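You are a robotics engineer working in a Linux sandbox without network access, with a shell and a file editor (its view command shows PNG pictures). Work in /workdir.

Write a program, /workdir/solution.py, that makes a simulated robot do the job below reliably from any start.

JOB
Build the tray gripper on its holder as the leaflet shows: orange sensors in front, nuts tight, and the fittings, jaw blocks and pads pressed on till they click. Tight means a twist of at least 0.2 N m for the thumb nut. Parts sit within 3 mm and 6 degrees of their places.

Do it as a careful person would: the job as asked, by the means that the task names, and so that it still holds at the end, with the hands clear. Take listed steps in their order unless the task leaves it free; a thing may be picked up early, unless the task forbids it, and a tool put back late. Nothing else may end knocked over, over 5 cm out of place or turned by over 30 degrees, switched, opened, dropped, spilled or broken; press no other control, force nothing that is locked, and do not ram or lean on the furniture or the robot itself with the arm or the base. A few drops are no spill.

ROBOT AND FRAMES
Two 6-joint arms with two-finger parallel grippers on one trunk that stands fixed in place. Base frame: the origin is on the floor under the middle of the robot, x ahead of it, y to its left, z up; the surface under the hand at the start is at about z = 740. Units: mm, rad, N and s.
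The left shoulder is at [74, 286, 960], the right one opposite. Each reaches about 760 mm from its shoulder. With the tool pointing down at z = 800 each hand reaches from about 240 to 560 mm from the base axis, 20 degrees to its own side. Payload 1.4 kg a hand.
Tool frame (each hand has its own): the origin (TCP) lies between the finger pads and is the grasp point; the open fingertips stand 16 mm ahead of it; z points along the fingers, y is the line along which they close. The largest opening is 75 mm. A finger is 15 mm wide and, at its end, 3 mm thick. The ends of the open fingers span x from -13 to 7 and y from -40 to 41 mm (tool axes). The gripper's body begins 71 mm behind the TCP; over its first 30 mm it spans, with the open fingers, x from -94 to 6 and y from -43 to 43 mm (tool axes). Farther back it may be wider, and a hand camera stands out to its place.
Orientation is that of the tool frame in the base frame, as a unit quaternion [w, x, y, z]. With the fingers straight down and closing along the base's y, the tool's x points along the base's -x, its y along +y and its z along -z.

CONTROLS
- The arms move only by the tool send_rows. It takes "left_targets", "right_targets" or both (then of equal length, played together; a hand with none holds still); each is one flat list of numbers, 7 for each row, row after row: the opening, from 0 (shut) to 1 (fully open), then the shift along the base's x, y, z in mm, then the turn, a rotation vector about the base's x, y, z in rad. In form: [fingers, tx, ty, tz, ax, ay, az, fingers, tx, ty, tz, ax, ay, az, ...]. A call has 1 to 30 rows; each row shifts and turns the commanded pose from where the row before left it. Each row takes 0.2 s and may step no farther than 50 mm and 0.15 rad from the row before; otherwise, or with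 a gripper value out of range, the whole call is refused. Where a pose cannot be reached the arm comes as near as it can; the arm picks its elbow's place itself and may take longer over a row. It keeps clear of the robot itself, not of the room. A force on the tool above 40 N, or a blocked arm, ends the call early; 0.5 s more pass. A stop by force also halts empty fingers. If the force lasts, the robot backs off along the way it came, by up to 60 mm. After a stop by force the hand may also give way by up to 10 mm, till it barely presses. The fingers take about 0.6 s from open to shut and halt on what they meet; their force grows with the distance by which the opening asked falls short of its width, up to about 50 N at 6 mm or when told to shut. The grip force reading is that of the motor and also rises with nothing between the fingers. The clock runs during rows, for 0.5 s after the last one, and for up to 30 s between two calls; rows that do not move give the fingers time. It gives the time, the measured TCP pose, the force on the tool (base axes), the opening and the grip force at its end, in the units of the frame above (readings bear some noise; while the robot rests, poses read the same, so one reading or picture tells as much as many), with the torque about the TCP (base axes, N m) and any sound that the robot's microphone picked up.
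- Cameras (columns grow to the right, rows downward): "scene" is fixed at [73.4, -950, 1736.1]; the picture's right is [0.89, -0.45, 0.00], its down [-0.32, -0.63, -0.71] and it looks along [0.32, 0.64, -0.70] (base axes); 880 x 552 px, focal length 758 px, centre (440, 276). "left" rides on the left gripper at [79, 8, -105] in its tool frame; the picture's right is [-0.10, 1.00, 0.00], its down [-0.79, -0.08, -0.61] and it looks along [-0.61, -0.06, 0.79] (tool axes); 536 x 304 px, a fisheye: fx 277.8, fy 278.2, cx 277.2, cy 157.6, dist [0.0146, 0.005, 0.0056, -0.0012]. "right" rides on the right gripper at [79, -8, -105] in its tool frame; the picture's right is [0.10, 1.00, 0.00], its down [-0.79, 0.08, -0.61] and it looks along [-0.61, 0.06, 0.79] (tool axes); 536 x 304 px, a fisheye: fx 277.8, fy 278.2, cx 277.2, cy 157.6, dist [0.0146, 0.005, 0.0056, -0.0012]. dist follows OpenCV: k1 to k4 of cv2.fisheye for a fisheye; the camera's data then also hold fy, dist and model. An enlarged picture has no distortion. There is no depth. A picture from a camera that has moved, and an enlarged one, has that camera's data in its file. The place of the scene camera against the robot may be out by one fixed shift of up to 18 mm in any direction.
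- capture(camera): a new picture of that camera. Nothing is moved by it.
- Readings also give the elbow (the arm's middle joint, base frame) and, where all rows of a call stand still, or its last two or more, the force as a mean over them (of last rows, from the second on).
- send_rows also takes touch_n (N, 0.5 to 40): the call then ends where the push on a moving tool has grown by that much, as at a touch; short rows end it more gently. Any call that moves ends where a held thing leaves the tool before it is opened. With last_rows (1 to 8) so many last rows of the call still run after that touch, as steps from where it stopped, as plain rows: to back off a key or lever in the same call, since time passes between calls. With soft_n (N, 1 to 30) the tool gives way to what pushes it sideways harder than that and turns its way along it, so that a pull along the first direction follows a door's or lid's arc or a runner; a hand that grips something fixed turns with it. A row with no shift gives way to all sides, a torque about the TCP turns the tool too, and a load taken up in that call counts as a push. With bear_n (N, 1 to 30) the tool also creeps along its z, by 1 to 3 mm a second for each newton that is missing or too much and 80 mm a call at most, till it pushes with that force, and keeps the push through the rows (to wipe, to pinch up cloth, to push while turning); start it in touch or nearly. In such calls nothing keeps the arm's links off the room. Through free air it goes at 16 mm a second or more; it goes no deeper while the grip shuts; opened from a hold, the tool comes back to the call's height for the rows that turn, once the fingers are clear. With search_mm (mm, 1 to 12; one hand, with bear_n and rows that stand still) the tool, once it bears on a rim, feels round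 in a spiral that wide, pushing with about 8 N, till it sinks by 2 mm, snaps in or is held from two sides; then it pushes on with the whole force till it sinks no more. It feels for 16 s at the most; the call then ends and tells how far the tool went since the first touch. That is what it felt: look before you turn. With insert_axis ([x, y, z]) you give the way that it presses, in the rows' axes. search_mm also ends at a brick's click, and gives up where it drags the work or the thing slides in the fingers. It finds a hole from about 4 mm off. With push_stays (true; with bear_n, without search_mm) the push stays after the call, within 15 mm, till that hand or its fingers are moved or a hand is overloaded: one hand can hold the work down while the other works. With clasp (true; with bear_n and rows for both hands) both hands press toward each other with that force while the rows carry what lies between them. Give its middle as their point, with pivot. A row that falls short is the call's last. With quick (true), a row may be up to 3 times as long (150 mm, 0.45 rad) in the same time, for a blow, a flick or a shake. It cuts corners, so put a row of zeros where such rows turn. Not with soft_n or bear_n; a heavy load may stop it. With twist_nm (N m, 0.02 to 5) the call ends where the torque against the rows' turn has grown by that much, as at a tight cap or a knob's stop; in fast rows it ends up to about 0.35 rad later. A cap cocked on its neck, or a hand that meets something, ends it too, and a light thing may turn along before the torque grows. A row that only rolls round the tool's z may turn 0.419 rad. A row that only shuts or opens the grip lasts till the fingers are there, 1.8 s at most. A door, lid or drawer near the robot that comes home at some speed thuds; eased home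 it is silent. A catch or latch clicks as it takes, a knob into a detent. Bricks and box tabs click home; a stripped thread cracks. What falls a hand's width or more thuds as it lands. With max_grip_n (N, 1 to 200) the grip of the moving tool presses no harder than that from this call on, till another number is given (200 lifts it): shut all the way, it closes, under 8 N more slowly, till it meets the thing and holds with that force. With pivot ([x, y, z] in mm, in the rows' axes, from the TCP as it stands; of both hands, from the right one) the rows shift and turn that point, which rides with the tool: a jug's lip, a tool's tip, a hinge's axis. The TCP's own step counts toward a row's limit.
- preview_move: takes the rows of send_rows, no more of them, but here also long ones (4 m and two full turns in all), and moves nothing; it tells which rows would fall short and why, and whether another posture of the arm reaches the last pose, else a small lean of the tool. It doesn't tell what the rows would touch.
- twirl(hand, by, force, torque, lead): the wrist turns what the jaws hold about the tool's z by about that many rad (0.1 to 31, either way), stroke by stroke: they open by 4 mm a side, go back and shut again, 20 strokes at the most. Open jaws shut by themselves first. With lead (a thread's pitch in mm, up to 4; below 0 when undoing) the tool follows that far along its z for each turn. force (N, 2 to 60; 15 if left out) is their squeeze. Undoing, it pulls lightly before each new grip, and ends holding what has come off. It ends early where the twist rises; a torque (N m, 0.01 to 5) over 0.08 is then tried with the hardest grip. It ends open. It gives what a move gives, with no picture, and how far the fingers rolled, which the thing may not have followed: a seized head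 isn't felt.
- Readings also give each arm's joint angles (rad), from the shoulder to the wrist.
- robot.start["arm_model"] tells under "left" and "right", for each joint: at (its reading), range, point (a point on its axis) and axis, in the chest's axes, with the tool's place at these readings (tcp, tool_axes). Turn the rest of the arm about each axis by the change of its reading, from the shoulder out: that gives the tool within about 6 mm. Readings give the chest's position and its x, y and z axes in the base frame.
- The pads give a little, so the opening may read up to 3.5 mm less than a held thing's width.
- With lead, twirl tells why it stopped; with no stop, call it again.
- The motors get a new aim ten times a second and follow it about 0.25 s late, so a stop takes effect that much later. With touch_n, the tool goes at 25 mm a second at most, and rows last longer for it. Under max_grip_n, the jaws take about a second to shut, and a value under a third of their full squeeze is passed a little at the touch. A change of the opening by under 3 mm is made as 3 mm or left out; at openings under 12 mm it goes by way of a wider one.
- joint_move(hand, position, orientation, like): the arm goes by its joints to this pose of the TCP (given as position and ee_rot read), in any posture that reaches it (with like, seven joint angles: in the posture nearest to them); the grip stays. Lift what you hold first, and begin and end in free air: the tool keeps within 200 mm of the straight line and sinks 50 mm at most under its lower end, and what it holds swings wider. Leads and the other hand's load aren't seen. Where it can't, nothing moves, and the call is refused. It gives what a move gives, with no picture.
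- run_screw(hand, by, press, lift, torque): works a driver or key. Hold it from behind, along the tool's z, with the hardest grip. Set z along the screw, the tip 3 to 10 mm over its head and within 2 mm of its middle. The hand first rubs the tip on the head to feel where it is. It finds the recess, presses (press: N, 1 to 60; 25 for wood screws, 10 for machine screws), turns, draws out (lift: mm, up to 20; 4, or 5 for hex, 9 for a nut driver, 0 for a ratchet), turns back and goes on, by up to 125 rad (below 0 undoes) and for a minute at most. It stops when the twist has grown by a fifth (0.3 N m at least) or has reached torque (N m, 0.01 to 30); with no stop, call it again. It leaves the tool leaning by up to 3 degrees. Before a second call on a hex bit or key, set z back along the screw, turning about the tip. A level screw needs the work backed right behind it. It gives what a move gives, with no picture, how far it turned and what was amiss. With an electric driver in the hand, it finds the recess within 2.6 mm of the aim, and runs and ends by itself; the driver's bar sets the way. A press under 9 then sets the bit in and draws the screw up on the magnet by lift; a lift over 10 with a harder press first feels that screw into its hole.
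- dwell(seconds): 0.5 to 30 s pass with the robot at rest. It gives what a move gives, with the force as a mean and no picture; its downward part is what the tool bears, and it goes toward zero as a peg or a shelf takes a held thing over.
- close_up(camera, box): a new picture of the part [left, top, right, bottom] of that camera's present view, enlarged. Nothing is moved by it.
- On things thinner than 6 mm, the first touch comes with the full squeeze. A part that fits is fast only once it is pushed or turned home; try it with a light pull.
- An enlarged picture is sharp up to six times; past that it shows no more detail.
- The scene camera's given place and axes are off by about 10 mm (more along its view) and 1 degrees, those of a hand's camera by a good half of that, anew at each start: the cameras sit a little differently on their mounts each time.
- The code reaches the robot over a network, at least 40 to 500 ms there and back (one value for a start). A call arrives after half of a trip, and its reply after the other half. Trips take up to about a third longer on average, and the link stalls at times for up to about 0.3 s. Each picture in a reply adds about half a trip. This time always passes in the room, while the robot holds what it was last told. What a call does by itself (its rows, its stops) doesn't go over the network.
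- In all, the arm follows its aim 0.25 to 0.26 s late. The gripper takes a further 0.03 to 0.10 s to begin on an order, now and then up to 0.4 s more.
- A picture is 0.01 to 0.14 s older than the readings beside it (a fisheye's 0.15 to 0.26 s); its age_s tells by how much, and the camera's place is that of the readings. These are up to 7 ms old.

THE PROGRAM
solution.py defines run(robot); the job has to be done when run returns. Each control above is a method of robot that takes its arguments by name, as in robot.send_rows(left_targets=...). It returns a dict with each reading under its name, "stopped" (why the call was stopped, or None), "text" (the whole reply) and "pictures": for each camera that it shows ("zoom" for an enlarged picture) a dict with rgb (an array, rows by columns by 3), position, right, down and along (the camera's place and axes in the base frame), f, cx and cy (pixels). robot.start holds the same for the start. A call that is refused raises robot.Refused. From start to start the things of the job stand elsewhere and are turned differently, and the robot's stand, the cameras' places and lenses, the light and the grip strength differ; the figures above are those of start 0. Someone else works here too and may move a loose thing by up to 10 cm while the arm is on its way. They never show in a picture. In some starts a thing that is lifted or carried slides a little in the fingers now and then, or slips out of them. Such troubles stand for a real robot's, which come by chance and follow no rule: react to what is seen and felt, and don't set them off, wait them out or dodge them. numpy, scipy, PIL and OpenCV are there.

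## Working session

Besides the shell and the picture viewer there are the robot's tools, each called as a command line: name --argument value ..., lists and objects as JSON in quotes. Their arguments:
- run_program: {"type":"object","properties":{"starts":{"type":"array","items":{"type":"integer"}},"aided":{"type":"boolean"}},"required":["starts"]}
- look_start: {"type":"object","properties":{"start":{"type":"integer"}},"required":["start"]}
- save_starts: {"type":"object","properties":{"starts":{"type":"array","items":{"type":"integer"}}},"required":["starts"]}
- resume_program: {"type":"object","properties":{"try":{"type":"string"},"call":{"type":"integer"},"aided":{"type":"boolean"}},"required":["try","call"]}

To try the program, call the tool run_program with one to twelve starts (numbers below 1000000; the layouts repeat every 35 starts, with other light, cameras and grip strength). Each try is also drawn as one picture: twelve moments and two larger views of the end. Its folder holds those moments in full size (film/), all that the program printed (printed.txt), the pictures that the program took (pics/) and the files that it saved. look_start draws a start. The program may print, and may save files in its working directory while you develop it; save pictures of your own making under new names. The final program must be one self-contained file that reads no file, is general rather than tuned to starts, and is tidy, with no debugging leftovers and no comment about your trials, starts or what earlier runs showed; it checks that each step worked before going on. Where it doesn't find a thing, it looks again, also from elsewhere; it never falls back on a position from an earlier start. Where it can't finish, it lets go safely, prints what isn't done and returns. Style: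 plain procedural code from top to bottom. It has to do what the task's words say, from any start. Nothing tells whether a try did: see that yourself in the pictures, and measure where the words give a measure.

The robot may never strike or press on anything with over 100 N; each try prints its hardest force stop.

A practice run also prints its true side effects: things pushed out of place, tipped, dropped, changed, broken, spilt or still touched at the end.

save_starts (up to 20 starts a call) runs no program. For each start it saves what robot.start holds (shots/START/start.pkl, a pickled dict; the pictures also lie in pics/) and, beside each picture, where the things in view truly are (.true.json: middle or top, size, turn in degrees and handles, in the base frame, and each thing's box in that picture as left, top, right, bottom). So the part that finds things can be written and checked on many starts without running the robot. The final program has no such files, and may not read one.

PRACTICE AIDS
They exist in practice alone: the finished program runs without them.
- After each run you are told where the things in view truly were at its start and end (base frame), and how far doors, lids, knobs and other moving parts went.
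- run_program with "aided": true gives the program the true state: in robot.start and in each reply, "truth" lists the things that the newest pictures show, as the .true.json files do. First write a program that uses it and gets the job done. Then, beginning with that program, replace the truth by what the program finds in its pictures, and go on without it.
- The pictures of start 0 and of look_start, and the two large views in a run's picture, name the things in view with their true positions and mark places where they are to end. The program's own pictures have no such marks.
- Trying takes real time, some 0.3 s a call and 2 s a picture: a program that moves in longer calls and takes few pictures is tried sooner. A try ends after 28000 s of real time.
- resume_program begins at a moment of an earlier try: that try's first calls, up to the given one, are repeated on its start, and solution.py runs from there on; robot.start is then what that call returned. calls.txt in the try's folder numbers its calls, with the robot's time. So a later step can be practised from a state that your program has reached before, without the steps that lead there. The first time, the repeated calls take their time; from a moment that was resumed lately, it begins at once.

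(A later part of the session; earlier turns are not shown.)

```bash
cd /workdir; cat src/60_plan.py
```

```text
# ---------------------------------------------------------------------------------- keeping clear

def finger_at(z, column):
    return np.interp(z, FINGER[::-1, 0], FINGER[::-1, column])


def hand_balls(hand):
    """Balls that fill a gripper: x, y, z, radius, and the side to which they move as it opens."""
    balls = [(x, y, -76, 15, 0) for x in (-85, -59, -32, -6) for y in (-33, -11, 11, 33)]
    balls += [(-44, 0, -110, 33, 0), (-44, 0, -140, 33, 0), (89, 8 if hand == "left" else -8, -119, 16, 0)]
    balls += [(x, 0, -119, 10, 0) for x in (0, 22, 44, 66)] + [(-80, 0, -106, 19, 0)]
    for z in (14.8, 11.5, 7.5, 2.5, -3, -10, -18, -27, -37, -50):
        r, back = finger_at(z, 2) / 2, finger_at(z, 1)
        for x in np.linspace(back + r, 6 - r, int((6 - back - 2 * r) / (2.5 + 1.5 * r)) + 2):
            balls += [(x, side * r, z, r, side) for side in (-1, 1)]
    return np.array(balls, float)


BALLS = {hand: hand_balls(hand) for hand in HANDS}


def balls_at(hand, T, gap):
    """The centres and radii of a gripper's balls; the farther from the tips, the more room they are given."""
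    balls = BALLS[hand]
    centres = balls[:, :3] + np.multiply.outer(np.multiply.outer(gap, balls[:, 4] / 2), Y)
    return apply(T, centres), balls[:, 3] + .03 * length(balls[:, :3] - 16 * Z).clip(10, 120) - .3


def arm_balls(hand, q):
    """The centres and radii of balls that fill the forearm, the wrist and the motor that stands out from it."""
    _, joints, axes = skeleton(hand, q)
    elbow, cuff, wrist = (joints[..., i, None, :] for i in (2, 3, 4))
    centres = [elbow + (cuff - elbow) * np.linspace(0, 1, 6)[:, None], wrist, wrist + 62 * axes[..., 4, None, :]]
    return np.concatenate(centres, axis=-2), np.r_[np.full(6, 50.), 46., 44.]


def distance_to(body, points):
    """A lower bound for how far points, in a shape's frame, are from it."""
    best = np.inf
    for planes, (low, high) in zip(body["planes"], body["boxes"]):
        boxed = length(np.maximum(0, np.maximum(low - points, points - high)))
        depth = depth_outside(planes, points)
        best = np.minimum(best, np.where(boxed > 0, np.maximum(depth, boxed), depth))
    return best


def clearance(centres, radii, obstacles, enough):
    """For each set of balls, how far it keeps from the table and the obstacles, up to enough."""
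    points, radii = centres.reshape(-1, 3), np.broadcast_to(radii, centres.shape[:-1]).ravel()
    room = np.minimum(points[:, 2] - radii - TABLE, enough)
    x, y, floor, reach = points[:, 0].copy(), points[:, 1].copy(), points[:, 2] - radii - enough, radii + enough
    for body, T in obstacles:
        corners = apply(T, body["corners"])
        low, high = corners.min(0), corners.max(0)
        near = np.flatnonzero((floor < high[2]) & (np.abs(y - (low[1] + high[1]) / 2) < reach + (high[1] - low[1]) / 2))
        near = near[np.abs(x[near] - (low[0] + high[0]) / 2) < reach[near] + (high[0] - low[0]) / 2]
        if len(near):
            room[near] = np.minimum(room[near], distance_to(body, apply(inverse(T), points[near])) - radii[near])
    return room.reshape(centres.shape[:-1]).min(-1)


def robot_clearance(hand, T, gap, obstacles, enough, load=None):
    """How far an arm with its tool at the frames T keeps from the obstacles; load: points that ride on the tool."""
    sets = [balls_at(hand, T, gap), arm_balls(hand, joints_for(hand, T)[0])]
    sets += [] if load is None else [(apply(T, load), np.zeros(len(load)))]
    return clearance(np.concatenate([s[0] for s in sets], axis=-2), np.concatenate([s[1] for s in sets]), obstacles, enough)


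def bias_of(arm, read=None):
    """By how much an arm's joints truly stand off their readings."""
    read = arm["read"] if read is None else read
    return joints_for(arm["name"], locate_hand(arm, read)[0])[0] - joints_for(arm["name"], read, as_read=True)[0]


def load_points(arm):
    if arm["holds"] is None:
        return None
    body = SHAPES[arm["holds"]["kind"]]
    return apply(relation(arm["holds"], arm)[0], np.vstack([body["corners"][::3], body["edges"][::4, :3]]))


def hazards():
    """Shapes and frames for the columns in which missing parts most likely are."""
    return [(shape(box((-r - 25, -r - 25, -300), (r + 25, r + 25, .3 * r), edges=False)), shift(t["last"]))
            for t in world["things"] if not t["known"] and t["last"] is not None for r in [SHAPES[t["kind"]]["radius"]]]


def shortest_route(costs):
    """The cheapest chain of stops from stop 0 to stop 1, or None."""
    best, before = costs[0].copy(), np.zeros(len(costs), int)
    for _ in range(4):
        through = best[:, None] + costs
        before = np.where(through.min(0) < best - 1e-9, through.argmin(0), before)
        best = np.minimum(best, through.min(0))
    route = [1]
    while route[0]:
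        route.insert(0, before[route[0]])
    return route if np.isfinite(best[1]) else None


def stops_near(arm, T):
    """Joint values through which a tool may leave the frame T, or come to it."""
    inward, end = unit((BASE[arm["name"]] - T[:3, 3]) * [1, 1, 0]), joints_for(arm["name"], T)[0]
    stops = [shift(up * Z + back * inward) @ T for up in (0, 40, 90, 160) for back in (0, 70, 150) if up or back]
    stops += [shift(up * Z) @ T @ shift(-45 * Z) for up in (0, 50)]
    q, margin = joints_for(arm["name"], np.array(stops), bias_of(arm))
    return [*q[margin > 0], *(np.r_[end[0], upper, 1.4, wrist, end[4] / 2, end[5]] for upper, wrist in ((0, 1.1), (.25, .5)))]


def odd_stops(arm, T, is_clear):
    """Stops in any direction that a hemmed-in tool can reach from the frame T, the highest first."""
    end = joints_for(arm["name"], T)[0]
    q = end + world["random"].normal(size=(150, 6)) * [.2, .2, .25, .3, .3, .3]
    q = np.clip(q, LOWEST + bias_of(arm), HIGHEST + bias_of(arm))
    heights = balls_at(arm["name"], skeleton(arm["name"], q)[0], 0.)[0][..., 2].min(1)
    return [stop for stop in q[np.argsort(-heights)[:90]] if is_clear(end, stop, 3)][:8]


def find_path(arm, goal, gap):
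    """Joint values that lead an arm's tool to the frame goal and keep clear, or None."""
    hand, load, other = arm["name"], load_points(arm), other_arm(arm)
    obstacles, ends = bodies(but=[arm["holds"]]) + [(hand_shape(other["gap"]), pose(other))], np.array([pose(arm), goal])
    obstacles += [hazard for hazard in hazards() if robot_clearance(hand, ends, gap, [hazard], 14).min() > 2]
    tight, low = (robot_clearance(hand, ends, gap, *args, load) - 1 for args in ((obstacles, 14), ([], 60)))

    def effort(a, b):
        tips = skeleton(hand, a)[0][..., :3, 3] - skeleton(hand, b)[0][..., :3, 3]
        return np.maximum(length(tips) / 300, np.abs(a - b).max(-1) * .9) + .15

    def is_clear(a, b, ample):
        """The room that is asked for grows from what there is at the ends; with ample room, so does the height,
        and a load stays over the table."""
        T = skeleton(hand, np.linspace(a, b, int(effort(a, b) * 30) + 2))[0]
        away = length(T[:, None, :3, 3] - ends[:, :3, 3])
        if ample > 10 and (robot_clearance(hand, T, gap, [], 60, load) < np.minimum(55, (low + .3 * away).min(1))).any():
            return False
        if ample > 3 and load is not None and within_table(T[:, :3, 3]).min() < min(50, within_table(ends[:, :3, 3]).min() - 5):
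            return False
        needed = np.minimum(ample, (tight + .002 * (ample - 3) ** 2 * away).min(1))
        return (robot_clearance(hand, T, gap, obstacles, 14, load) >= needed).all()

    q = np.array([*joints_for(hand, ends)[0], *stops_near(arm, ends[0]), *stops_near(arm, ends[1])])
    for i, ample in enumerate((13, 8, 8, 3)):
        if i == 2:
            q = np.array([*q, *odd_stops(arm, ends[0], is_clear), *odd_stops(arm, ends[1], is_clear)])
        costs, checked = effort(q[:, None], q), set()
        while route := shortest_route(costs):
            legs = [leg for leg in zip(route, route[1:]) if leg not in checked]
            if not legs:
                return q[route]
            for a, b in legs:
                checked |= {(a, b), (b, a)}
                if not is_clear(q[a], q[b], ample):
                    costs[a, b] = costs[b, a] = np.inf
                    break
    return None


# ---------------------------------------------------------------------------------- choosing grips

BACK_OFF = 42.  # how far the open hand backs off a part along the fingers
EYE = np.array([79., 0., -105.])  # about where a camera is in the tool frame
SQUARE = np.zeros(2)  # the skew of fingers that come square to a part's faces

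# Ever bolder ways to grip: how much of the safety margins is given up, and the skews in degrees.
BOLDNESS = ((0, [(0, 0)]), (1, [(0, 0)]), (.5, [(0, 15), (12, 0)]), (1, [(12, 15)]), (2, [(0, 0)]), (1, [(0, 30), (22, 0), (20, 20)]))


def grips_of(kind):
    """The ways to hold a part: tool frames and pinched spots in the part's frame, the widths and the costs."""
    if kind in world["grips"]:
        return world["grips"][kind]
    body, facts, found = SHAPES[kind], KINDS[kind], []
    for point, axis, width, halves, cost in facts["pinches"]:
        grid = np.meshgrid(*(np.linspace(-h, h, int(2 * h) + 1) for h in halves))
        pinched = np.stack(grid, axis=-1).reshape(-1, 3) + point
        anchors = [depth * Z for depth in (2, 8, 12.5, 16.5)] + [(x, 0, 15.3 - 1 * (width <= 8)) for x in (-5, 5) if 2 in halves or width <= 8]
        for y in (axis,) if facts["sides"] > 2 else (axis, -axis):
            z = X if axis[2] else -Z
            for R in turn(np.outer(np.arange(1 if axis[2] and facts["sides"] > 2 else 40) * 9 * DEG, y)) @ np.c_[np.cross(y, z), y, z]:
                for anchor in anchors:
                    T = frame(R, point - R @ anchor)
                    u, _, w = apply(inverse(T), pinched).T
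                    touching = pinched[(u < 5.6) & (u > finger_at(w, 1) + .4) & (w < 15.6) & (w > -16)]
                    hold = np.sqrt(12 * touching.var(0).sum()) if len(touching) > 2 else 0
                    if hold > 3:
                        lever = length((touching.mean(0) - body["middle"]) * (1 - np.abs(axis)))
                        found.append((T, width, cost + (14 + 4 * facts["mass"] * lever) / hold, touching.mean(0)))
    frames, widths, costs, spots = (np.array(column) for column in zip(*found))
    centres, _ = balls_at("left", frames, widths + 1.5)
    radii = BALLS["left"][:, 3] + 5 * (BALLS["left"][:, 4] == 0)
    fine = (distance_to(body, centres) - radii).min(1) > 0
    world["grips"][kind] = {"frames": frames[fine], "widths": widths[fine], "costs": costs[fine], "spots": spots[fine]}
    return world["grips"][kind]


def opening_for(width, skew=SQUARE):
    return np.minimum(width + 10. + 70 * length(skew), 75.)


def pinch_frames(kind, T, seated=False, skew=SQUARE):
    """The tool's frames for a part at the frame T, by grip and spin.
    A skew leans the fingers sideways and turns them about the vertical, both about the pinched spot."""
    grips, spun = grips_of(kind), T @ spins_of(kind, seated)
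    spots, tools = np.swapaxes(apply(spun, grips["spots"]), 0, 1), spun @ grips["frames"][:, None]
    turns = turn((skew[0] * np.cross(Z, tools[..., :3, 1]) + skew[1] * Z).reshape(-1, 3))
    return shift(spots) @ frame(turns).reshape(tools.shape) @ shift(-spots) @ tools


def spins_of(kind, seated=False):
    """The turns that leave a part the same. A loose dowel is also the same end for end."""
    sides = ROUND if seated and kind == "nut" else KINDS[kind]["sides"]
    spins = about(Z, np.arange(sides) * 2 * np.pi / sides)
    return np.concatenate([spins, half_turn(kind, X) @ spins]) if kind == "dowel" and not seated else spins


def posture_costs(hand, tools, way_out, bias, slack=0.):
    """What it costs to work with the tool at these frames, apart from obstacles; infinite out of reach."""
    q, margin = joints_for(hand, tools, bias)
    margin, bend = margin + .04 * slack, q[..., 2]
    near = margin > 0
    for T in (tools[near] @ shift(-BACK_OFF * Z), shift(way_out) @ tools[near]):
        q, left = joints_for(hand, T, bias)
        margin[near], bend[near] = np.minimum(margin[near], left + .02 + .04 * slack), np.minimum(bend[near], q[..., 2] + .08)
    view, stretch = np.arcsin(tools[..., 2, :3] @ unit(EYE)), np.maximum(.75 - bend, 0) / .22
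    costs = ((view - 46 * DEG) / (30 * DEG)) ** 2 + 2 * tools[..., 2, 1] ** 2 + stretch ** 2 + .1 / (np.maximum(margin, 0) + .03)
    return np.where(margin > .025, costs, np.inf)


def tool_costs(hand, tools, gaps, way_out, obstacles, slack=0.):
    """What it costs to take or leave a part with the tool at these frames; infinite where the arm cannot.
    A slack of 1 gives up the safety margins."""
    cost = posture_costs(hand, tools, way_out, bias_of(world[hand]), slack)
    gaps = np.broadcast_to(gaps, cost.shape)
    for before, after, needed in ((0 * Z, 0 * Z, 1.), (0 * Z, -BACK_OFF * Z, 4.), (way_out, 0 * Z, 2.), (0 * Z, -.4 * BACK_OFF * Z, 1.5)):
        near = np.isfinite(cost)
        if near.any():
            room = robot_clearance(hand, shift(before) @ tools[near] @ shift(after), gaps[near], obstacles, 8) - needed + 1.3 * slack
            cost[near] += np.where(room > 0, .5 / (np.abs(room) + .3), np.inf)
    return cost


def station_costs(thing, T, way_out, seated=False, slack=0., skew=SQUARE, later=()):
    """The cost of taking or leaving a part at the frame T, by arm, grip and spin of the part. The camera should see it.
    Skewed fingers both have to meet the part, which they turn as they shut. later: obstacles that are yet to come."""
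    tools, obstacles = pinch_frames(thing["kind"], T, seated, skew), [*bodies(but=[] if skew.any() else [thing]), *later]
    widths = np.broadcast_to(grips_of(thing["kind"])["widths"][:, None], tools.shape[:2])
    costs = np.array([tool_costs(hand, tools, opening_for(widths, skew), way_out, obstacles, slack) for hand in HANDS])
    near = np.isfinite(costs).any(0)
    if near.any():
        top = apply(T, SHAPES[thing["kind"]]["middle"] * [1, 1, 1.5])
        costs[:, near] += 5 * hidden(top + seated * way_out, apply(tools[near], EYE) + seated * way_out, bodies(but=[thing]))
    if skew.any() and near.any():
        centres, radii = balls_at("left", inverse(T) @ tools[near] @ shift(-2 * Z), widths[near] - 1)
        met = distance_to(SHAPES[thing["kind"]], centres) < radii
        costs[:, near] += np.where(np.all([met[:, BALLS["left"][:, 4] == side].any(1) for side in (-1, 1)], axis=0), 0, np.inf)
    return costs


def way_out_of(thing):
    """The shift that frees a part from where it is."""
    if thing["on"] is None:
        return 30 * Z
    return pose(thing)[:3, 2] * (KINDS[thing["kind"]]["travel"] + 12)


def seat_of(step):
    return pose(step["on"]) @ step["seat"]


def way_to(step, beyond=12.):
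    """The shift from a seat to where a part is clear of it by that much."""
    return seat_of(step)[:3, 2] * (KINDS[step["kind"]]["travel"] + beyond)


def free_spots(thing):
    """Open places on the table, spread over its near part."""
    grid = np.stack(np.meshgrid(np.arange(290, 561, 18.), np.arange(-468, 469, 18.), [TABLE + 5]), axis=-1).reshape(-1, 3)
    room = np.min([distance_to(body, apply(inverse(T), grid)) for body, T in bodies(but=[thing])], axis=0)
    room = np.minimum(np.minimum(room, within_table(grid) - 25) - SHAPES[thing["kind"]]["radius"], 70)
    cells = (grid[:, 0] > 420) * 100 + np.round(grid[:, 1] / 150)
    best = [np.flatnonzero(cells == c)[room[cells == c].argmax()] for c in np.unique(cells)]
    return [grid[i, :2] for i in best if room[i] > 14]


def layovers(thing):
    """Frames in which a part may be set down on its way, with rough costs by arm and grip."""
    kind, grips, spots = thing["kind"], grips_of(thing["kind"]), free_spots(thing)
    frames, costs = [], []
    for rest, price in LAYOVERS[kind]:
        upright_round = KINDS[kind]["sides"] > 2 and abs(rest[2, 2]) > .9
        places = np.array([resting(kind, about(Z, yaw * DEG) @ rest, *spot) for spot in spots
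                           for yaw in range(0, 1 if upright_round else 360, 20)])
        tools = spins_of(kind)[:None if KINDS[kind]["sides"] > 2 else 1] @ grips["frames"][:, None]
        gaps = np.broadcast_to(opening_for(grips["widths"])[:, None], tools.shape[:2])
        room = clearance(*balls_at("left", places[0] @ tools, gaps), [], 8) - 1
        cost = np.full((len(places), 2) + room.shape, np.inf, np.float32)
        for i, hand in enumerate(HANDS):
            postures = posture_costs(hand, places[:, None] @ tools[room > 0], 30 * Z, bias_of(world[hand]))
            cost[:, i][:, room > 0] = postures + .5 / (room[room > 0] + .3) + price / 2
        frames.append(places)
        costs.append(cost.min(-1))
    return np.concatenate(frames), np.concatenate(costs), np.repeat([p for _, p in LAYOVERS[kind]], [len(f) for f in frames])


def plan(thing, seat, at_seat, shunned, slack, skew, later=()):
    """The next leg of a part's way to its seat: cost, arm, grip, where it goes and whether that is the seat.
    With obstacles that are yet to come, it goes to a place on the table where they do not hinder."""
    kind, grips, leg = thing["kind"], grips_of(thing["kind"]), 5.
    start = station_costs(thing, pose(thing), way_out_of(thing), False, slack, skew)
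    taking = start.min(-1) + grips["costs"] + shunned
    if not np.isfinite(taking.min() + at_seat.min()):
        return None
    onward, stop = at_seat.min(-1), np.full(taking.shape, -1)
    exact = {}
    if later or (taking + onward).min() > taking.min() + onward.min() + leg + 2:
        frames, rough, prices = layovers(thing)
        middles = apply(frames, SHAPES[kind]["middle"])
        for tries in range(31):
            rough[~np.isin(np.arange(len(frames)), list(exact))] += np.inf if tries == 30 else 0
            onward, stop, routes = at_seat.min(-1), np.full(taking.shape, -1), []
            for must_stop in (False, False, bool(later)):
                leaving = (rough + (onward + grips["costs"])).reshape(len(frames), -1)
                onward = np.where(must_stop, np.inf, onward)
                routes.append((stop, leaving.argmin(1)))
                through = rough + (leaving.min(1) + leg)[:, None, None]
                stop = np.where(through.min(0) < onward, through.argmin(0), stop)
                onward = np.minimum(onward, through.min(0))
            unsure, i = [], stop.flat[(taking + onward).argmin()]
            for earlier, choices in routes[::-1]:
                if i >= 0:
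                    unsure += [i] * (i not in exact)
                    i = earlier.flat[choices[i]]
            for i in unsure:
                rough[(length(middles - middles[i]) < 40) & ~np.isin(np.arange(len(frames)), list(exact))] += .15
                exact[i] = station_costs(thing, frames[i], 30 * Z, later=later)
                rough[i] = exact[i].min(-1) + prices[i] / 2
            if not unsure:
                break
    h, g = np.unravel_index((taking + onward).argmin(), taking.shape)
    if not np.isfinite(taking[h, g] + onward[h, g]):
        return None
    i, tool = stop[h, g], pinch_frames(kind, pose(thing), False, skew)[g, start[h, g].argmin()]
    spin = inverse(pose(thing)) @ tool @ inverse(grips["frames"][g])
    target = seat @ spins_of(kind, True)[at_seat[h, g].argmin()] if i < 0 else frames[i] @ spins_of(kind)[exact[i][h, g].argmin()]
    return {"cost": taking[h, g] + onward[h, g], "arm": world[HANDS[h]], "spin": spin, "grip": grips["frames"][g],
            "width": grips["widths"][g], "slack": slack, "skew": skew, "target": target, "final": i < 0}


def candidates(kind):
    """The parts that may be taken for a step; one that has strayed comes first."""
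    parts = [t for t in things(kind) if not t["done"]]
    return [t for t in parts if t["last"] is not None][:1] or parts


def next_leg(step, shunned):
    """The part that is best taken for a step and its next leg, by bolder grips where there is no safe one. None if there is none."""
    parts = candidates(step["kind"])
    for slack, sizes in BOLDNESS if parts else ():
        at_seat = station_costs(parts[0], seat_of(step), way_to(step), True, min(slack, 1))
        skews = np.unique([(a * lean, b * yaw) for lean, yaw in sizes for a in (-1, 1) for b in (-1, 1)], axis=0) * DEG
        legs = [(t, leg) for t in parts for skew in skews if t["on"] is None or not skew.any()
                if (leg := plan(t, seat_of(step), at_seat, shunned, slack, skew))]
        if legs:
            return min(legs, key=lambda pair: pair[1]["cost"])
    return None


def way_aside(thing):
    """A leg to an open place for a loose part that the growing assembly would hem in. None for any other."""
    places = [(step, pose(things("holder")[0]) @ step["place"]) for step in world["steps"] if step["part"] is None]
    own = max((i for i, (step, _) in enumerate(places) if step["kind"] == thing["kind"]), default=0)
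    later, seat = [(SHAPES[step["kind"]], T) for step, T in places[:own]], places[own][1]
    for slack in (0, 1) if later else ():
        now, then = ((station_costs(thing, pose(thing), 30 * Z, False, slack, SQUARE, more).min(-1)
                      + grips_of(thing["kind"])["costs"]).min() for more in ([], later))
        if then > now + 7:
            at_seat = station_costs(thing, seat, seat[:3, 2] * 25, True, 1, SQUARE, later)
            return plan(thing, seat, at_seat, 0, slack, SQUARE, later)
        if np.isfinite(then):
            break
    return None


def fingertip_frames(point):
    """Tool frames, in many attitudes, whose lowest fingertip corner is at a point."""
    R = np.array([about(Z, yaw * DEG) @ about(Y, (180 - tilt) * DEG) @ about(X, side * DEG)
                  for yaw in range(0, 360, 15) for tilt in range(-54, 73, 9) for side in (-25, 0, 25)])
    return shift(point) @ R @ shift(-16 * Z + np.outer(5 * np.sign(R[:, 2, 0].round(3)), X))


def pushes(thing):
    """Ways to push a part across the table without sliding along it: the point on its outline,
    the direction, and the part's frames after each 5 mm."""
    body, corners = SHAPES[thing["kind"]], corners_of(thing)
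    outline = np.insert(ConvexHull(corners[:, :2]).equations, 2, 0, axis=1)
    for way in about(Z, np.arange(16) * np.pi / 8)[:, :3, 0]:
        across = (corners - middle(thing)) @ np.cross(Z, way)
        for aside in (0, .75 * across.min(), .75 * across.max())[:1 + 2 * (body["radius"] > 30)]:
            origin, facing = middle(thing) + aside * np.cross(Z, way), outline[outline[:, :3] @ way < -1e-3]
            entries = -(facing[:, :3] @ origin + facing[:, 3]) / (facing[:, :3] @ way)
            point, inward, frames = origin + entries.max() * way, -facing[entries.argmax(), :3], [pose(thing)]
            for far in range(0, 90, 5):
                lever = (point + far * way - apply(frames[-1], body["middle"])) * [1, 1, 0]
                rate = np.cross(lever, way)[2] / (.3 * body["radius"] ** 2 + lever @ lever)
                if unit(way - rate * np.cross(Z, lever)) @ inward < .8 and (aside or body["radius"] > 30):
                    break
                frames.append(shift(point + (far + 5) * way) @ about(Z, 5 * rate) @ shift(-point - far * way) @ frames[-1])
                inward = turn(5 * rate * Z) @ inward
            yield point, way, frames


def plan_nudge(thing, slack):
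    """How the shut fingertips best push a part to where it is easier to grip:
    arm, tool frame, shift, and where the part's middle will be. None if they cannot."""
    kind, heights, options = thing["kind"], corners_of(thing)[:, 2], []
    obstacles, firm, body = bodies(but=[thing]), bodies(but=loose_things()), SHAPES[thing["kind"]]
    for point, way, frames in pushes(thing):
        tools = fingertip_frames(np.r_[point[:2] - 9 * way[:2], heights.min() + max(2, .3 * np.ptp(heights))])
        costs = np.array([tool_costs(hand, tools, 0., 15 * Z, bodies(), slack) for hand in HANDS])
        for far in (far for far in (15, 30, 45, 65, 90) if far < 5 * len(frames)):
            there, ends = frames[far // 5], shift((far + 7) * way) @ tools
            ahead = obstacles + [(body, shift(7 * way) @ there)]
            costs = np.maximum(costs, [tool_costs(hand, ends, 0., 15 * Z, ahead, slack) for hand in HANDS])
            if not np.isfinite(costs.min()) or room_for(kind, there, firm) < min(room_for(kind, frames[0], firm), 0) - 2:
                break
            place = apply(there, body["middle"])
            grip = (station_costs(thing, there, 30 * Z, slack=1).min(-1) + grips_of(kind)["costs"]).min()
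            reach = min(length((place - BASE[hand])[:2]) for hand in HANDS)
            hand, i = np.unravel_index(costs.argmin(), costs.shape)
            if within_table(place) > 60:
                options.append((min(grip, 30) + reach / 30 + costs.min() / 3 + 3 * world["random"].random(),
                                world[HANDS[hand]], tools[i], (far + 7) * way, place))
    return min(options, key=lambda option: option[0])[1:] if options else None
```

```bash
cd /workdir; cat dev/tl.py; cat src/25_parts.py; cat src/30_arm.py
```

```text
# planner on the true layouts: python3 tl.py "[starts]" seed [path] [all]; seed>0: loose parts keep their places but get random yaws and are shifted up to 60 mm
from tp import *
import tp,json
NAMES={'adapter plate':'adapter','gripper head':'head','dowel pin':'dowel','finger plate':'plate','lock pin':'pin','tray sensor':'sensor','rubber buffer':'buffer','thumb nut':'nut','air fitting':'fitting','jaw block':'jaw','finger pad':'pad'}
def truth(s):
    T={}
    for c in('scene','left','right'):
        for t in json.load(open(f'/workdir/shots/{s}/pics/000_{c}.true.json'))['things']: T[(NAMES[t['name']],tuple(t['centre']))]=t
    return T
def layout(s,seed):
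    w=pickle.load(open('/workdir/surv/3.pkl','rb'));world.clear();world.update(w,grips={},lenience=0.,steps=[]);T=truth(s);rnd=np.random.default_rng(seed*100+s)
    fixup()
    for h in HANDS: world['x'][world[h]['at']]=ARM_MEAN[6:];world['x'][world[h]['mount']]=ARM_MEAN[:6]
    first=np.array(min(c for k,c in T if k=='sensor'));H=things('holder')[0];move=shift(np.r_[first[:2]+(130,304),TABLE])@inverse(pose(H))
    for t in world['things']:
        t.setdefault('last',None);t.setdefault('misses',0)
        if t['kind'] in FIXTURES: put(t,None,resting(t['kind'],move@pose(t),*(move@pose(t))[:2,3]),np.eye(6)*1e-6)
        elif t['on'] is None: t['known']=False
    world['green']=1.*(TABLE_GRID[:,0]>pose(H)[0,3]-225)
    for (k,c),d in T.items():
        t=next((t for t in world['things'] if t['kind']==k and not t['known']),None)
        if t is None: continue
        R=about(Z,(d['yaw']+90)*DEG)@(about(X,np.pi/2) if d['tilt']>60 else np.eye(4))
        if k=='jaw' or k=='pad': R=about(Z,np.pi*0)@R
        put(t,None,resting(k,R,*c[:2]),np.eye(6)*1e-6)
    for t in world['things']:
        if t['kind'] in FIXTURES or t['on'] is not None or (seed==0 and t['known']): continue
        k=t['kind'];U0=pose(t) if t['known'] else pose(things(k)[0]);m=apply(U0,SHAPES[k]['middle']);far=60 if t['known'] else 130
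        for _ in range(300):
            a=rnd.uniform(0,6.3);p=m+rnd.uniform(0,far)*np.r_[np.cos(a),np.sin(a),0];U=resting(k,about(Z,rnd.uniform(0,6.3))@U0,*p[:2])
            pts=apply(U,np.vstack([SHAPES[k]['edges'][:,:3],SHAPES[k]['patches'][:,:3]]))
            if pose(H)[0,3]-200<p[0]<725 and min(length((p-BASE[h])[:2]) for h in HANDS)<665 and min(distance_to(b,apply(inverse(F),pts)).min() for b,F in bodies([t]))>20: put(t,None,U,np.eye(6)*1e-6);break
    for h in HANDS: world[h]['read']=skeleton(h,PARKED[h])[0]
tp.layout=layout
if __name__=='__main__':
    if sys.argv[1]=='far':
        for s in range(20):
            o=[]
            for (k,c),d in truth(s).items():
                r=min((length((np.array(c)-BASE[h])[:2]),h) for h in HANDS);v=(np.array(c)-BASE[r[1]])[:2]
                if r[0]>570 and k not in('plate','pin'): o.append(f"{k} r{r[0]:.0f} a{(d['yaw']+(90 if k in('jaw','pad') else 0)-np.degrees(np.arctan2(v[1],v[0]))+90)%180-90:.0f}{' side' if d['tilt']>60 else ''}")
            print(s,len(truth(s)),np.array(min(c for k,c in truth(s) if k=='sensor'))[:2]+(130,304),o)
    else:
        for s in eval(sys.argv[1]): go(s,int(sys.argv[2]))
# ---------------------------------------------------------------------------------- parts
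# Every part goes in along its own -z. Per kind: how it can rest on the table, the colour that
# gives it away, its mass in kg, how many equal sides it has about z, how far it slides home,
# and where it is pinched: (point, closing axis, width, half sizes of the pinched face, cost).

def tipped(*degrees):
    return [about(Y, angle * DEG) for angle in degrees]


def rolled(*degrees):
    return [about(X, angle * DEG) for angle in degrees]


def level_pin(centre, side):
    """The frame of a lock pin whose knob starts at centre and points to that side."""
    return shift(centre) @ about(X, -side * np.pi / 2) @ shift(-25 * Z)


def end_to_end(size, half):
    return (0, 0, size / 2), Z, size, (half, half, 0), 6


ROUND = 24
KINDS = {
    "holder": dict(rests=tipped(0), colour=YELLOW),
    "rack": dict(rests=tipped(0), colour=ORANGE),
    "block": dict(rests=tipped(0), colour=RED),
    "leaflet": dict(rests=tipped(0), colour=LIGHT),
    "stand": dict(rests=tipped(0), colour=LIGHT),
    "head": dict(rests=tipped(0, 90, -90, 180) + rolled(90), colour=LIGHT, mass=.7, sides=1, travel=45.5,
                 pinches=[((0, y, 20), X, 52, (0, 40, 11), abs(y) / 12) for y in (0, -45, 45)]
                 + [((0, y, 16), Z, 32, (24, 14, 0), 3) for y in (-52, 52)]),
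    "adapter": dict(rests=tipped(0), colour=DARK, mass=.15, sides=1, travel=55.5,
                    pinches=[((0, y, 6), X, 52, (0, 25, 4), abs(y) / 20) for y in (0, -30, 30)]
                    + [((0, y, 4), X, 52, (0, 8, 4), 4) for y in (0, -46, 46)] + [((0, y, 5), Z, 10, (20, 7, 0), 6) for y in (-47, 47)]),
    "jaw": dict(rests=rolled(0, 90) + tipped(90), colour=BLUE, mass=.15, sides=2, travel=9, resists=4,
                pinches=[((x, 0, z), Y, 24, (14, 0, 12), abs(x) / 15) for x, z in ((0, 20), (-44, 16), (44, 16))]
                + [((x, 0, 16), Z, 32, (12, 11, 0), 1 + abs(x) / 15) for x in (0, -46, 46)]),
    "nut": dict(rests=tipped(0, 180, 90, 46), colour=YELLOW, mass=.03, sides=12, travel=13.5, resists=6, thread=6, play=(1, 1, 8),
                pinches=[((0, 0, 10), Y, 25.1, (3, 0, 5), 0), end_to_end(15, 7)]),
    "pad": dict(rests=rolled(0, 90) + tipped(90), colour=LIGHT, mass=.02, sides=2, travel=10, resists=4,
                pinches=[((x, 0, 11), Y, 16, (12, 0, 7), abs(x) / 10) for x in (0, -24, 24)]
                + [((x, 0, 9.4), Z, 18.6, (12, 7, 0), 2) for x in (0, -24, 24)]),
    "buffer": dict(rests=tipped(0, 90, 75, 180), colour=DARK, mass=.01, sides=ROUND, travel=13,
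                   pinches=[((0, 0, 22.5), Y, 16, (0, 0, 7), 0), ((0, 0, 6), Y, 8, (0, 0, 5), 8), end_to_end(33, 2.5)]),
    "sensor": dict(rests=tipped(92, 76, 0, 180), colour=ORANGE, mass=.02, sides=ROUND, travel=13,
                   pinches=[((0, 0, z), Y, 13, (0, 0, 9), (z - 29) / 30) for z in (29, 37)]
                   + [((0, 0, 6), Y, 8, (0, 0, 5), 8), end_to_end(47.3, 2.5)]),
    "fitting": dict(rests=tipped(90, 75, 0, 180), colour=BLUE, mass=.02, sides=ROUND, travel=12, resists=5,
                    pinches=[((0, 0, 28), Y, 14.9, (0, 0, 5.5), 0), ((0, 0, 6), Y, 8, (0, 0, 4.5), 8), end_to_end(34.3, 2.5)]),
    "pin": dict(rests=tipped(90, 80, 180), colour=RED, mass=.01, sides=ROUND, travel=25,
                pinches=[((0, 0, 33), Y, 14, (0, 0, 6.5), 0), ((0, 0, 12), Y, 5, (0, 0, 9), 8), end_to_end(41, 1.5)]),
    "plate": dict(rests=rolled(90), colour=LIGHT, mass=.07, sides=2, travel=20, play=(1.6, .5, .4),
                  pinches=[((x, 0, 97), Y, 4, (14, 0, 11), abs(x) / 20) for x in (0, -18, 18)]
                  + [((x, 0, z), Y, 4, (3, 0, 12), 6) for x in (-27.6, 27.6) for z in (14, 55)] + [((0, 0, 13), Y, 4, (14, 0, 11), 6)]
                  + [((0, 0, z), X, 64, (0, 2, 20), 2) for z in (25, 60, 88)]
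                  + [((x, 0, z), X, width, (0, 2, 12), 3 + abs(x) / 8) for x, width in ((0, 9.9), (-27.6, 8.8), (27.6, 8.8)) for z in (50, 66)]),
    "dowel": dict(rests=tipped(0, 90), colour=GREY, mass=.01, sides=ROUND, travel=12,
                  pinches=[((0, 0, 24), Y, 8, (0, 0, 5.5), 0), end_to_end(30.6, 2.5)]),
}

# How a part may be set down on its way, and what the risk of that costs.
LAYOVERS = {kind: list(zip(rests, prices)) for kind, rests, prices in (
    ("head", tipped(0, 90, -90) + rolled(90), (0, 3, 3, 6)), ("adapter", tipped(0), (0,)),
    ("jaw", rolled(0, 90) + tipped(90), (0, 0, 3)), ("pad", rolled(0, 90) + tipped(90), (0, 0, 5)),
    ("nut", tipped(0, 90, 102), (0, 6, 8)), ("plate", rolled(90), (6,)), ("dowel", tipped(0, 90), (1, 6)),
    ("buffer", tipped(0, 90, 110), (1, 4, 9)), ("sensor", tipped(92), (3,)),
    ("fitting", tipped(90, 110), (3, 9)), ("pin", tipped(90, 110), (2, 9)))}

# What the fixtures hold at first, in their own frames.
KIT = {
    "rack": [(kind, shift((x, y, z))) for kind, y, z in (("sensor", -24, 5), ("fitting", 24, 6)) for x in (-24, 24)],
    "stand": [("plate", shift((0, y, 4))) for y in (-22, 22)],
    "block": [("pin", level_pin((0, 30.8 * side, 23.7), side)) for side in (-1, 1)],
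}
FIXTURES = ("holder", "rack", "block", "leaflet", "stand")
FILLED = {kind: shape(SHAPES[kind], *(moved(SHAPES[part], T) for part, T in KIT[kind])) for kind in KIT}

# The leaflet's steps: each part with its seat in the holder's frame (x to the back, y to the left),
# and the kind of thing that it sits on.
STEPS = (
    [("dowel", shift((15, y, 28)), "holder") for y in (-13, 13)]
    + [("adapter", shift((0, 0, 40)), "holder"), ("head", shift((0, 0, 50)), "holder")]
    + [("nut", shift((0, y, 82)), "holder") for y in (-42, 42)]
    + [("fitting", shift((-6, y, 70)), "head") for y in (-14, 14)]
    + [("jaw", shift((0, y, 82)), "head") for y in (-75, 75)]
    + [("buffer", shift((47, y, 101)), "jaw") for y in (-75, 75)]
    + [("sensor", shift((-47, y, 101)), "jaw") for y in (-75, 75)]
    + [("plate", shift((0, y, 94)), "jaw") for y in (-75, 75)]
    + [("pin", level_pin((0, 87 * side, 104), side), "jaw") for side in (-1, 1)]
    + [("pad", shift((0, y, 194)), "plate") for y in (-75, 75)])

CLICKING = ("fitting", "jaw", "pad")
PRESSES = (15, 21, 27, 33)  # the forces by which they are pressed on, one after the other
PITCH = 1.  # of the studs' thread

# Half turns after which a part looks much the same.
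FLIPS = {"head": (Z,), "adapter": (X, Y, Z), "jaw": (X,), "pad": (X,), "plate": (X,)}


def half_turn(kind, axis):
    return shift(SHAPES[kind]["middle"]) @ about(axis, np.pi) @ shift(-SHAPES[kind]["middle"])


def resting(kind, R, x=0., y=0.):
    """The frame of a thing that lies on the table, turned by R, with its middle over x, y."""
    body = SHAPES[kind]
    middle = R[:3, :3] @ (body["middle"] * (kind not in FIXTURES))
    lowest = 0 if kind in FIXTURES else (body["corners"] @ R[2, :3]).min()
    return frame(R[:3, :3], (x - middle[0], y - middle[1], TABLE - lowest))


# ---------------------------------------------------------------------------------- the arms
# Joint values: swing, upper arm from the vertical, elbow bend, wrist pitch, side tilt, roll.

BASE = {"left": np.array([60., 300., 960.]), "right": np.array([60., -300., 960.])}
UPPER_ARM, FOREARM, WRIST_LINK, FOREARM_KINK = 264., 252.3, 74., .2402
WRIST = np.array([-43.7, 0., -166.3])  # in the tool frame
LOWEST = np.array([-1.9, -.9, .2, -1.47, -1.45, -1.99])
HIGHEST = np.array([1.9, 1.9, 2.65, 1.47, 1.45, 1.99])
STIFFNESS = np.array([350, 520, 320, 28, 25, 15]) * 1e3  # N mm per rad

# An idle arm waits here, out of the way, with its camera on the holder.
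PARKED = {"left": np.array([.82, -.15, 1.72, 1.28, -.87, 1.2]), "right": np.array([-.82, -.15, 1.72, 1.28, .87, -1.2])}


def mount_of(hand, as_read=False):
    """The frame in which an arm truly stands, or the one that its readings take for granted."""
    return shift(BASE[hand]) if as_read else shift(BASE[hand]) @ twist(world["x"][world[hand]["mount"]])


def joints_for(hand, T, bias=0., as_read=False):
    """The joint values of tool frames, and how far their readings keep from the limits (below 0: out of reach)."""
    T = inverse(mount_of(hand, as_read)) @ T
    w, z = apply(T, WRIST), T[..., :3, 2]
    swing = np.arctan2(w[..., 1], w[..., 0])
    out = np.stack([np.cos(swing), np.sin(swing), 0 * swing], axis=-1)
    side = np.cross(Z, out)
    lean = (z * side).sum(-1)
    pitch = np.arctan2((z * out).sum(-1), z[..., 2]) % (2 * np.pi)
    r = (w * out).sum(-1) - 20 - WRIST_LINK * np.sin(pitch)
    h = w[..., 2] - WRIST_LINK * np.cos(pitch)
    cosine = (r * r + h * h - UPPER_ARM ** 2 - FOREARM ** 2) / (2 * UPPER_ARM * FOREARM)
    bend = np.arccos(np.clip(cosine, -1, 1))
    upper = np.arctan2(r, h) - np.arctan2(FOREARM * np.sin(bend), UPPER_ARM + FOREARM * np.cos(bend))
    level = side - z * lean[..., None]
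    roll = np.arctan2((level * T[..., :3, 0]).sum(-1), (level * T[..., :3, 1]).sum(-1))
    q = np.stack([swing, upper, bend, pitch - upper - bend - FOREARM_KINK, np.arcsin(np.clip(lean, -1, 1)), roll], axis=-1)
    return q, np.minimum(np.minimum(q - bias - LOWEST, HIGHEST - q + bias).min(-1), (509.5 - np.hypot(r, h)) / 25)


def skeleton(hand, q, as_read=False):
    """The tool frames of joint values, with a point on each joint's axis and the axes."""
    swing, upper, bend, wrist, lean, roll = (q[..., i, None] for i in range(6))
    out = np.cos(swing) * X + np.sin(swing) * Y
    side = np.cross(Z, out)
    link = [np.sin(a) * out + np.cos(a) * Z for a in (upper, upper + bend, upper + bend + FOREARM_KINK + wrist)]
    shoulder, mount = 20 * out, mount_of(hand, as_read)
    elbow = shoulder + UPPER_ARM * link[0]
    cuff = elbow + FOREARM * link[1]
    centre = cuff + WRIST_LINK * link[2]
    z = np.cos(lean) * link[2] + np.sin(lean) * side
    level = np.cos(lean) * side - np.sin(lean) * link[2]
    y = np.cos(roll) * level + np.sin(roll) * np.cross(z, level)
    R = np.stack([np.cross(y, z), y, z], axis=-1)
    points = np.stack([0 * out, shoulder, elbow, cuff, centre, centre], axis=-2)
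    axes = np.stack([Z + 0 * out, side, side, side, np.cross(link[2], side), z], axis=-2)
    return mount @ frame(R, centre - R @ WRIST), apply(mount, points), axes @ mount[:3, :3].T


def gravity_torques(T, points, axes, load):
    """The torque of the links' weight and of the load (kg) on each joint, in N m."""
    masses = (((points[1] + points[2]) / 2, 1.4, 2), ((points[2] + points[3]) / 2, 1., 3), (points[3], .45, 4),
              (points[4], .4, 5), (apply(T, (-40, 0, -100)), .9, 6), (T[:3, 3], load, 6))
    return sum((np.cross(p - points, -Z) * axes).sum(1) * mass * 9.81e-3 * (np.arange(6) < joints) for p, mass, joints in masses)
```

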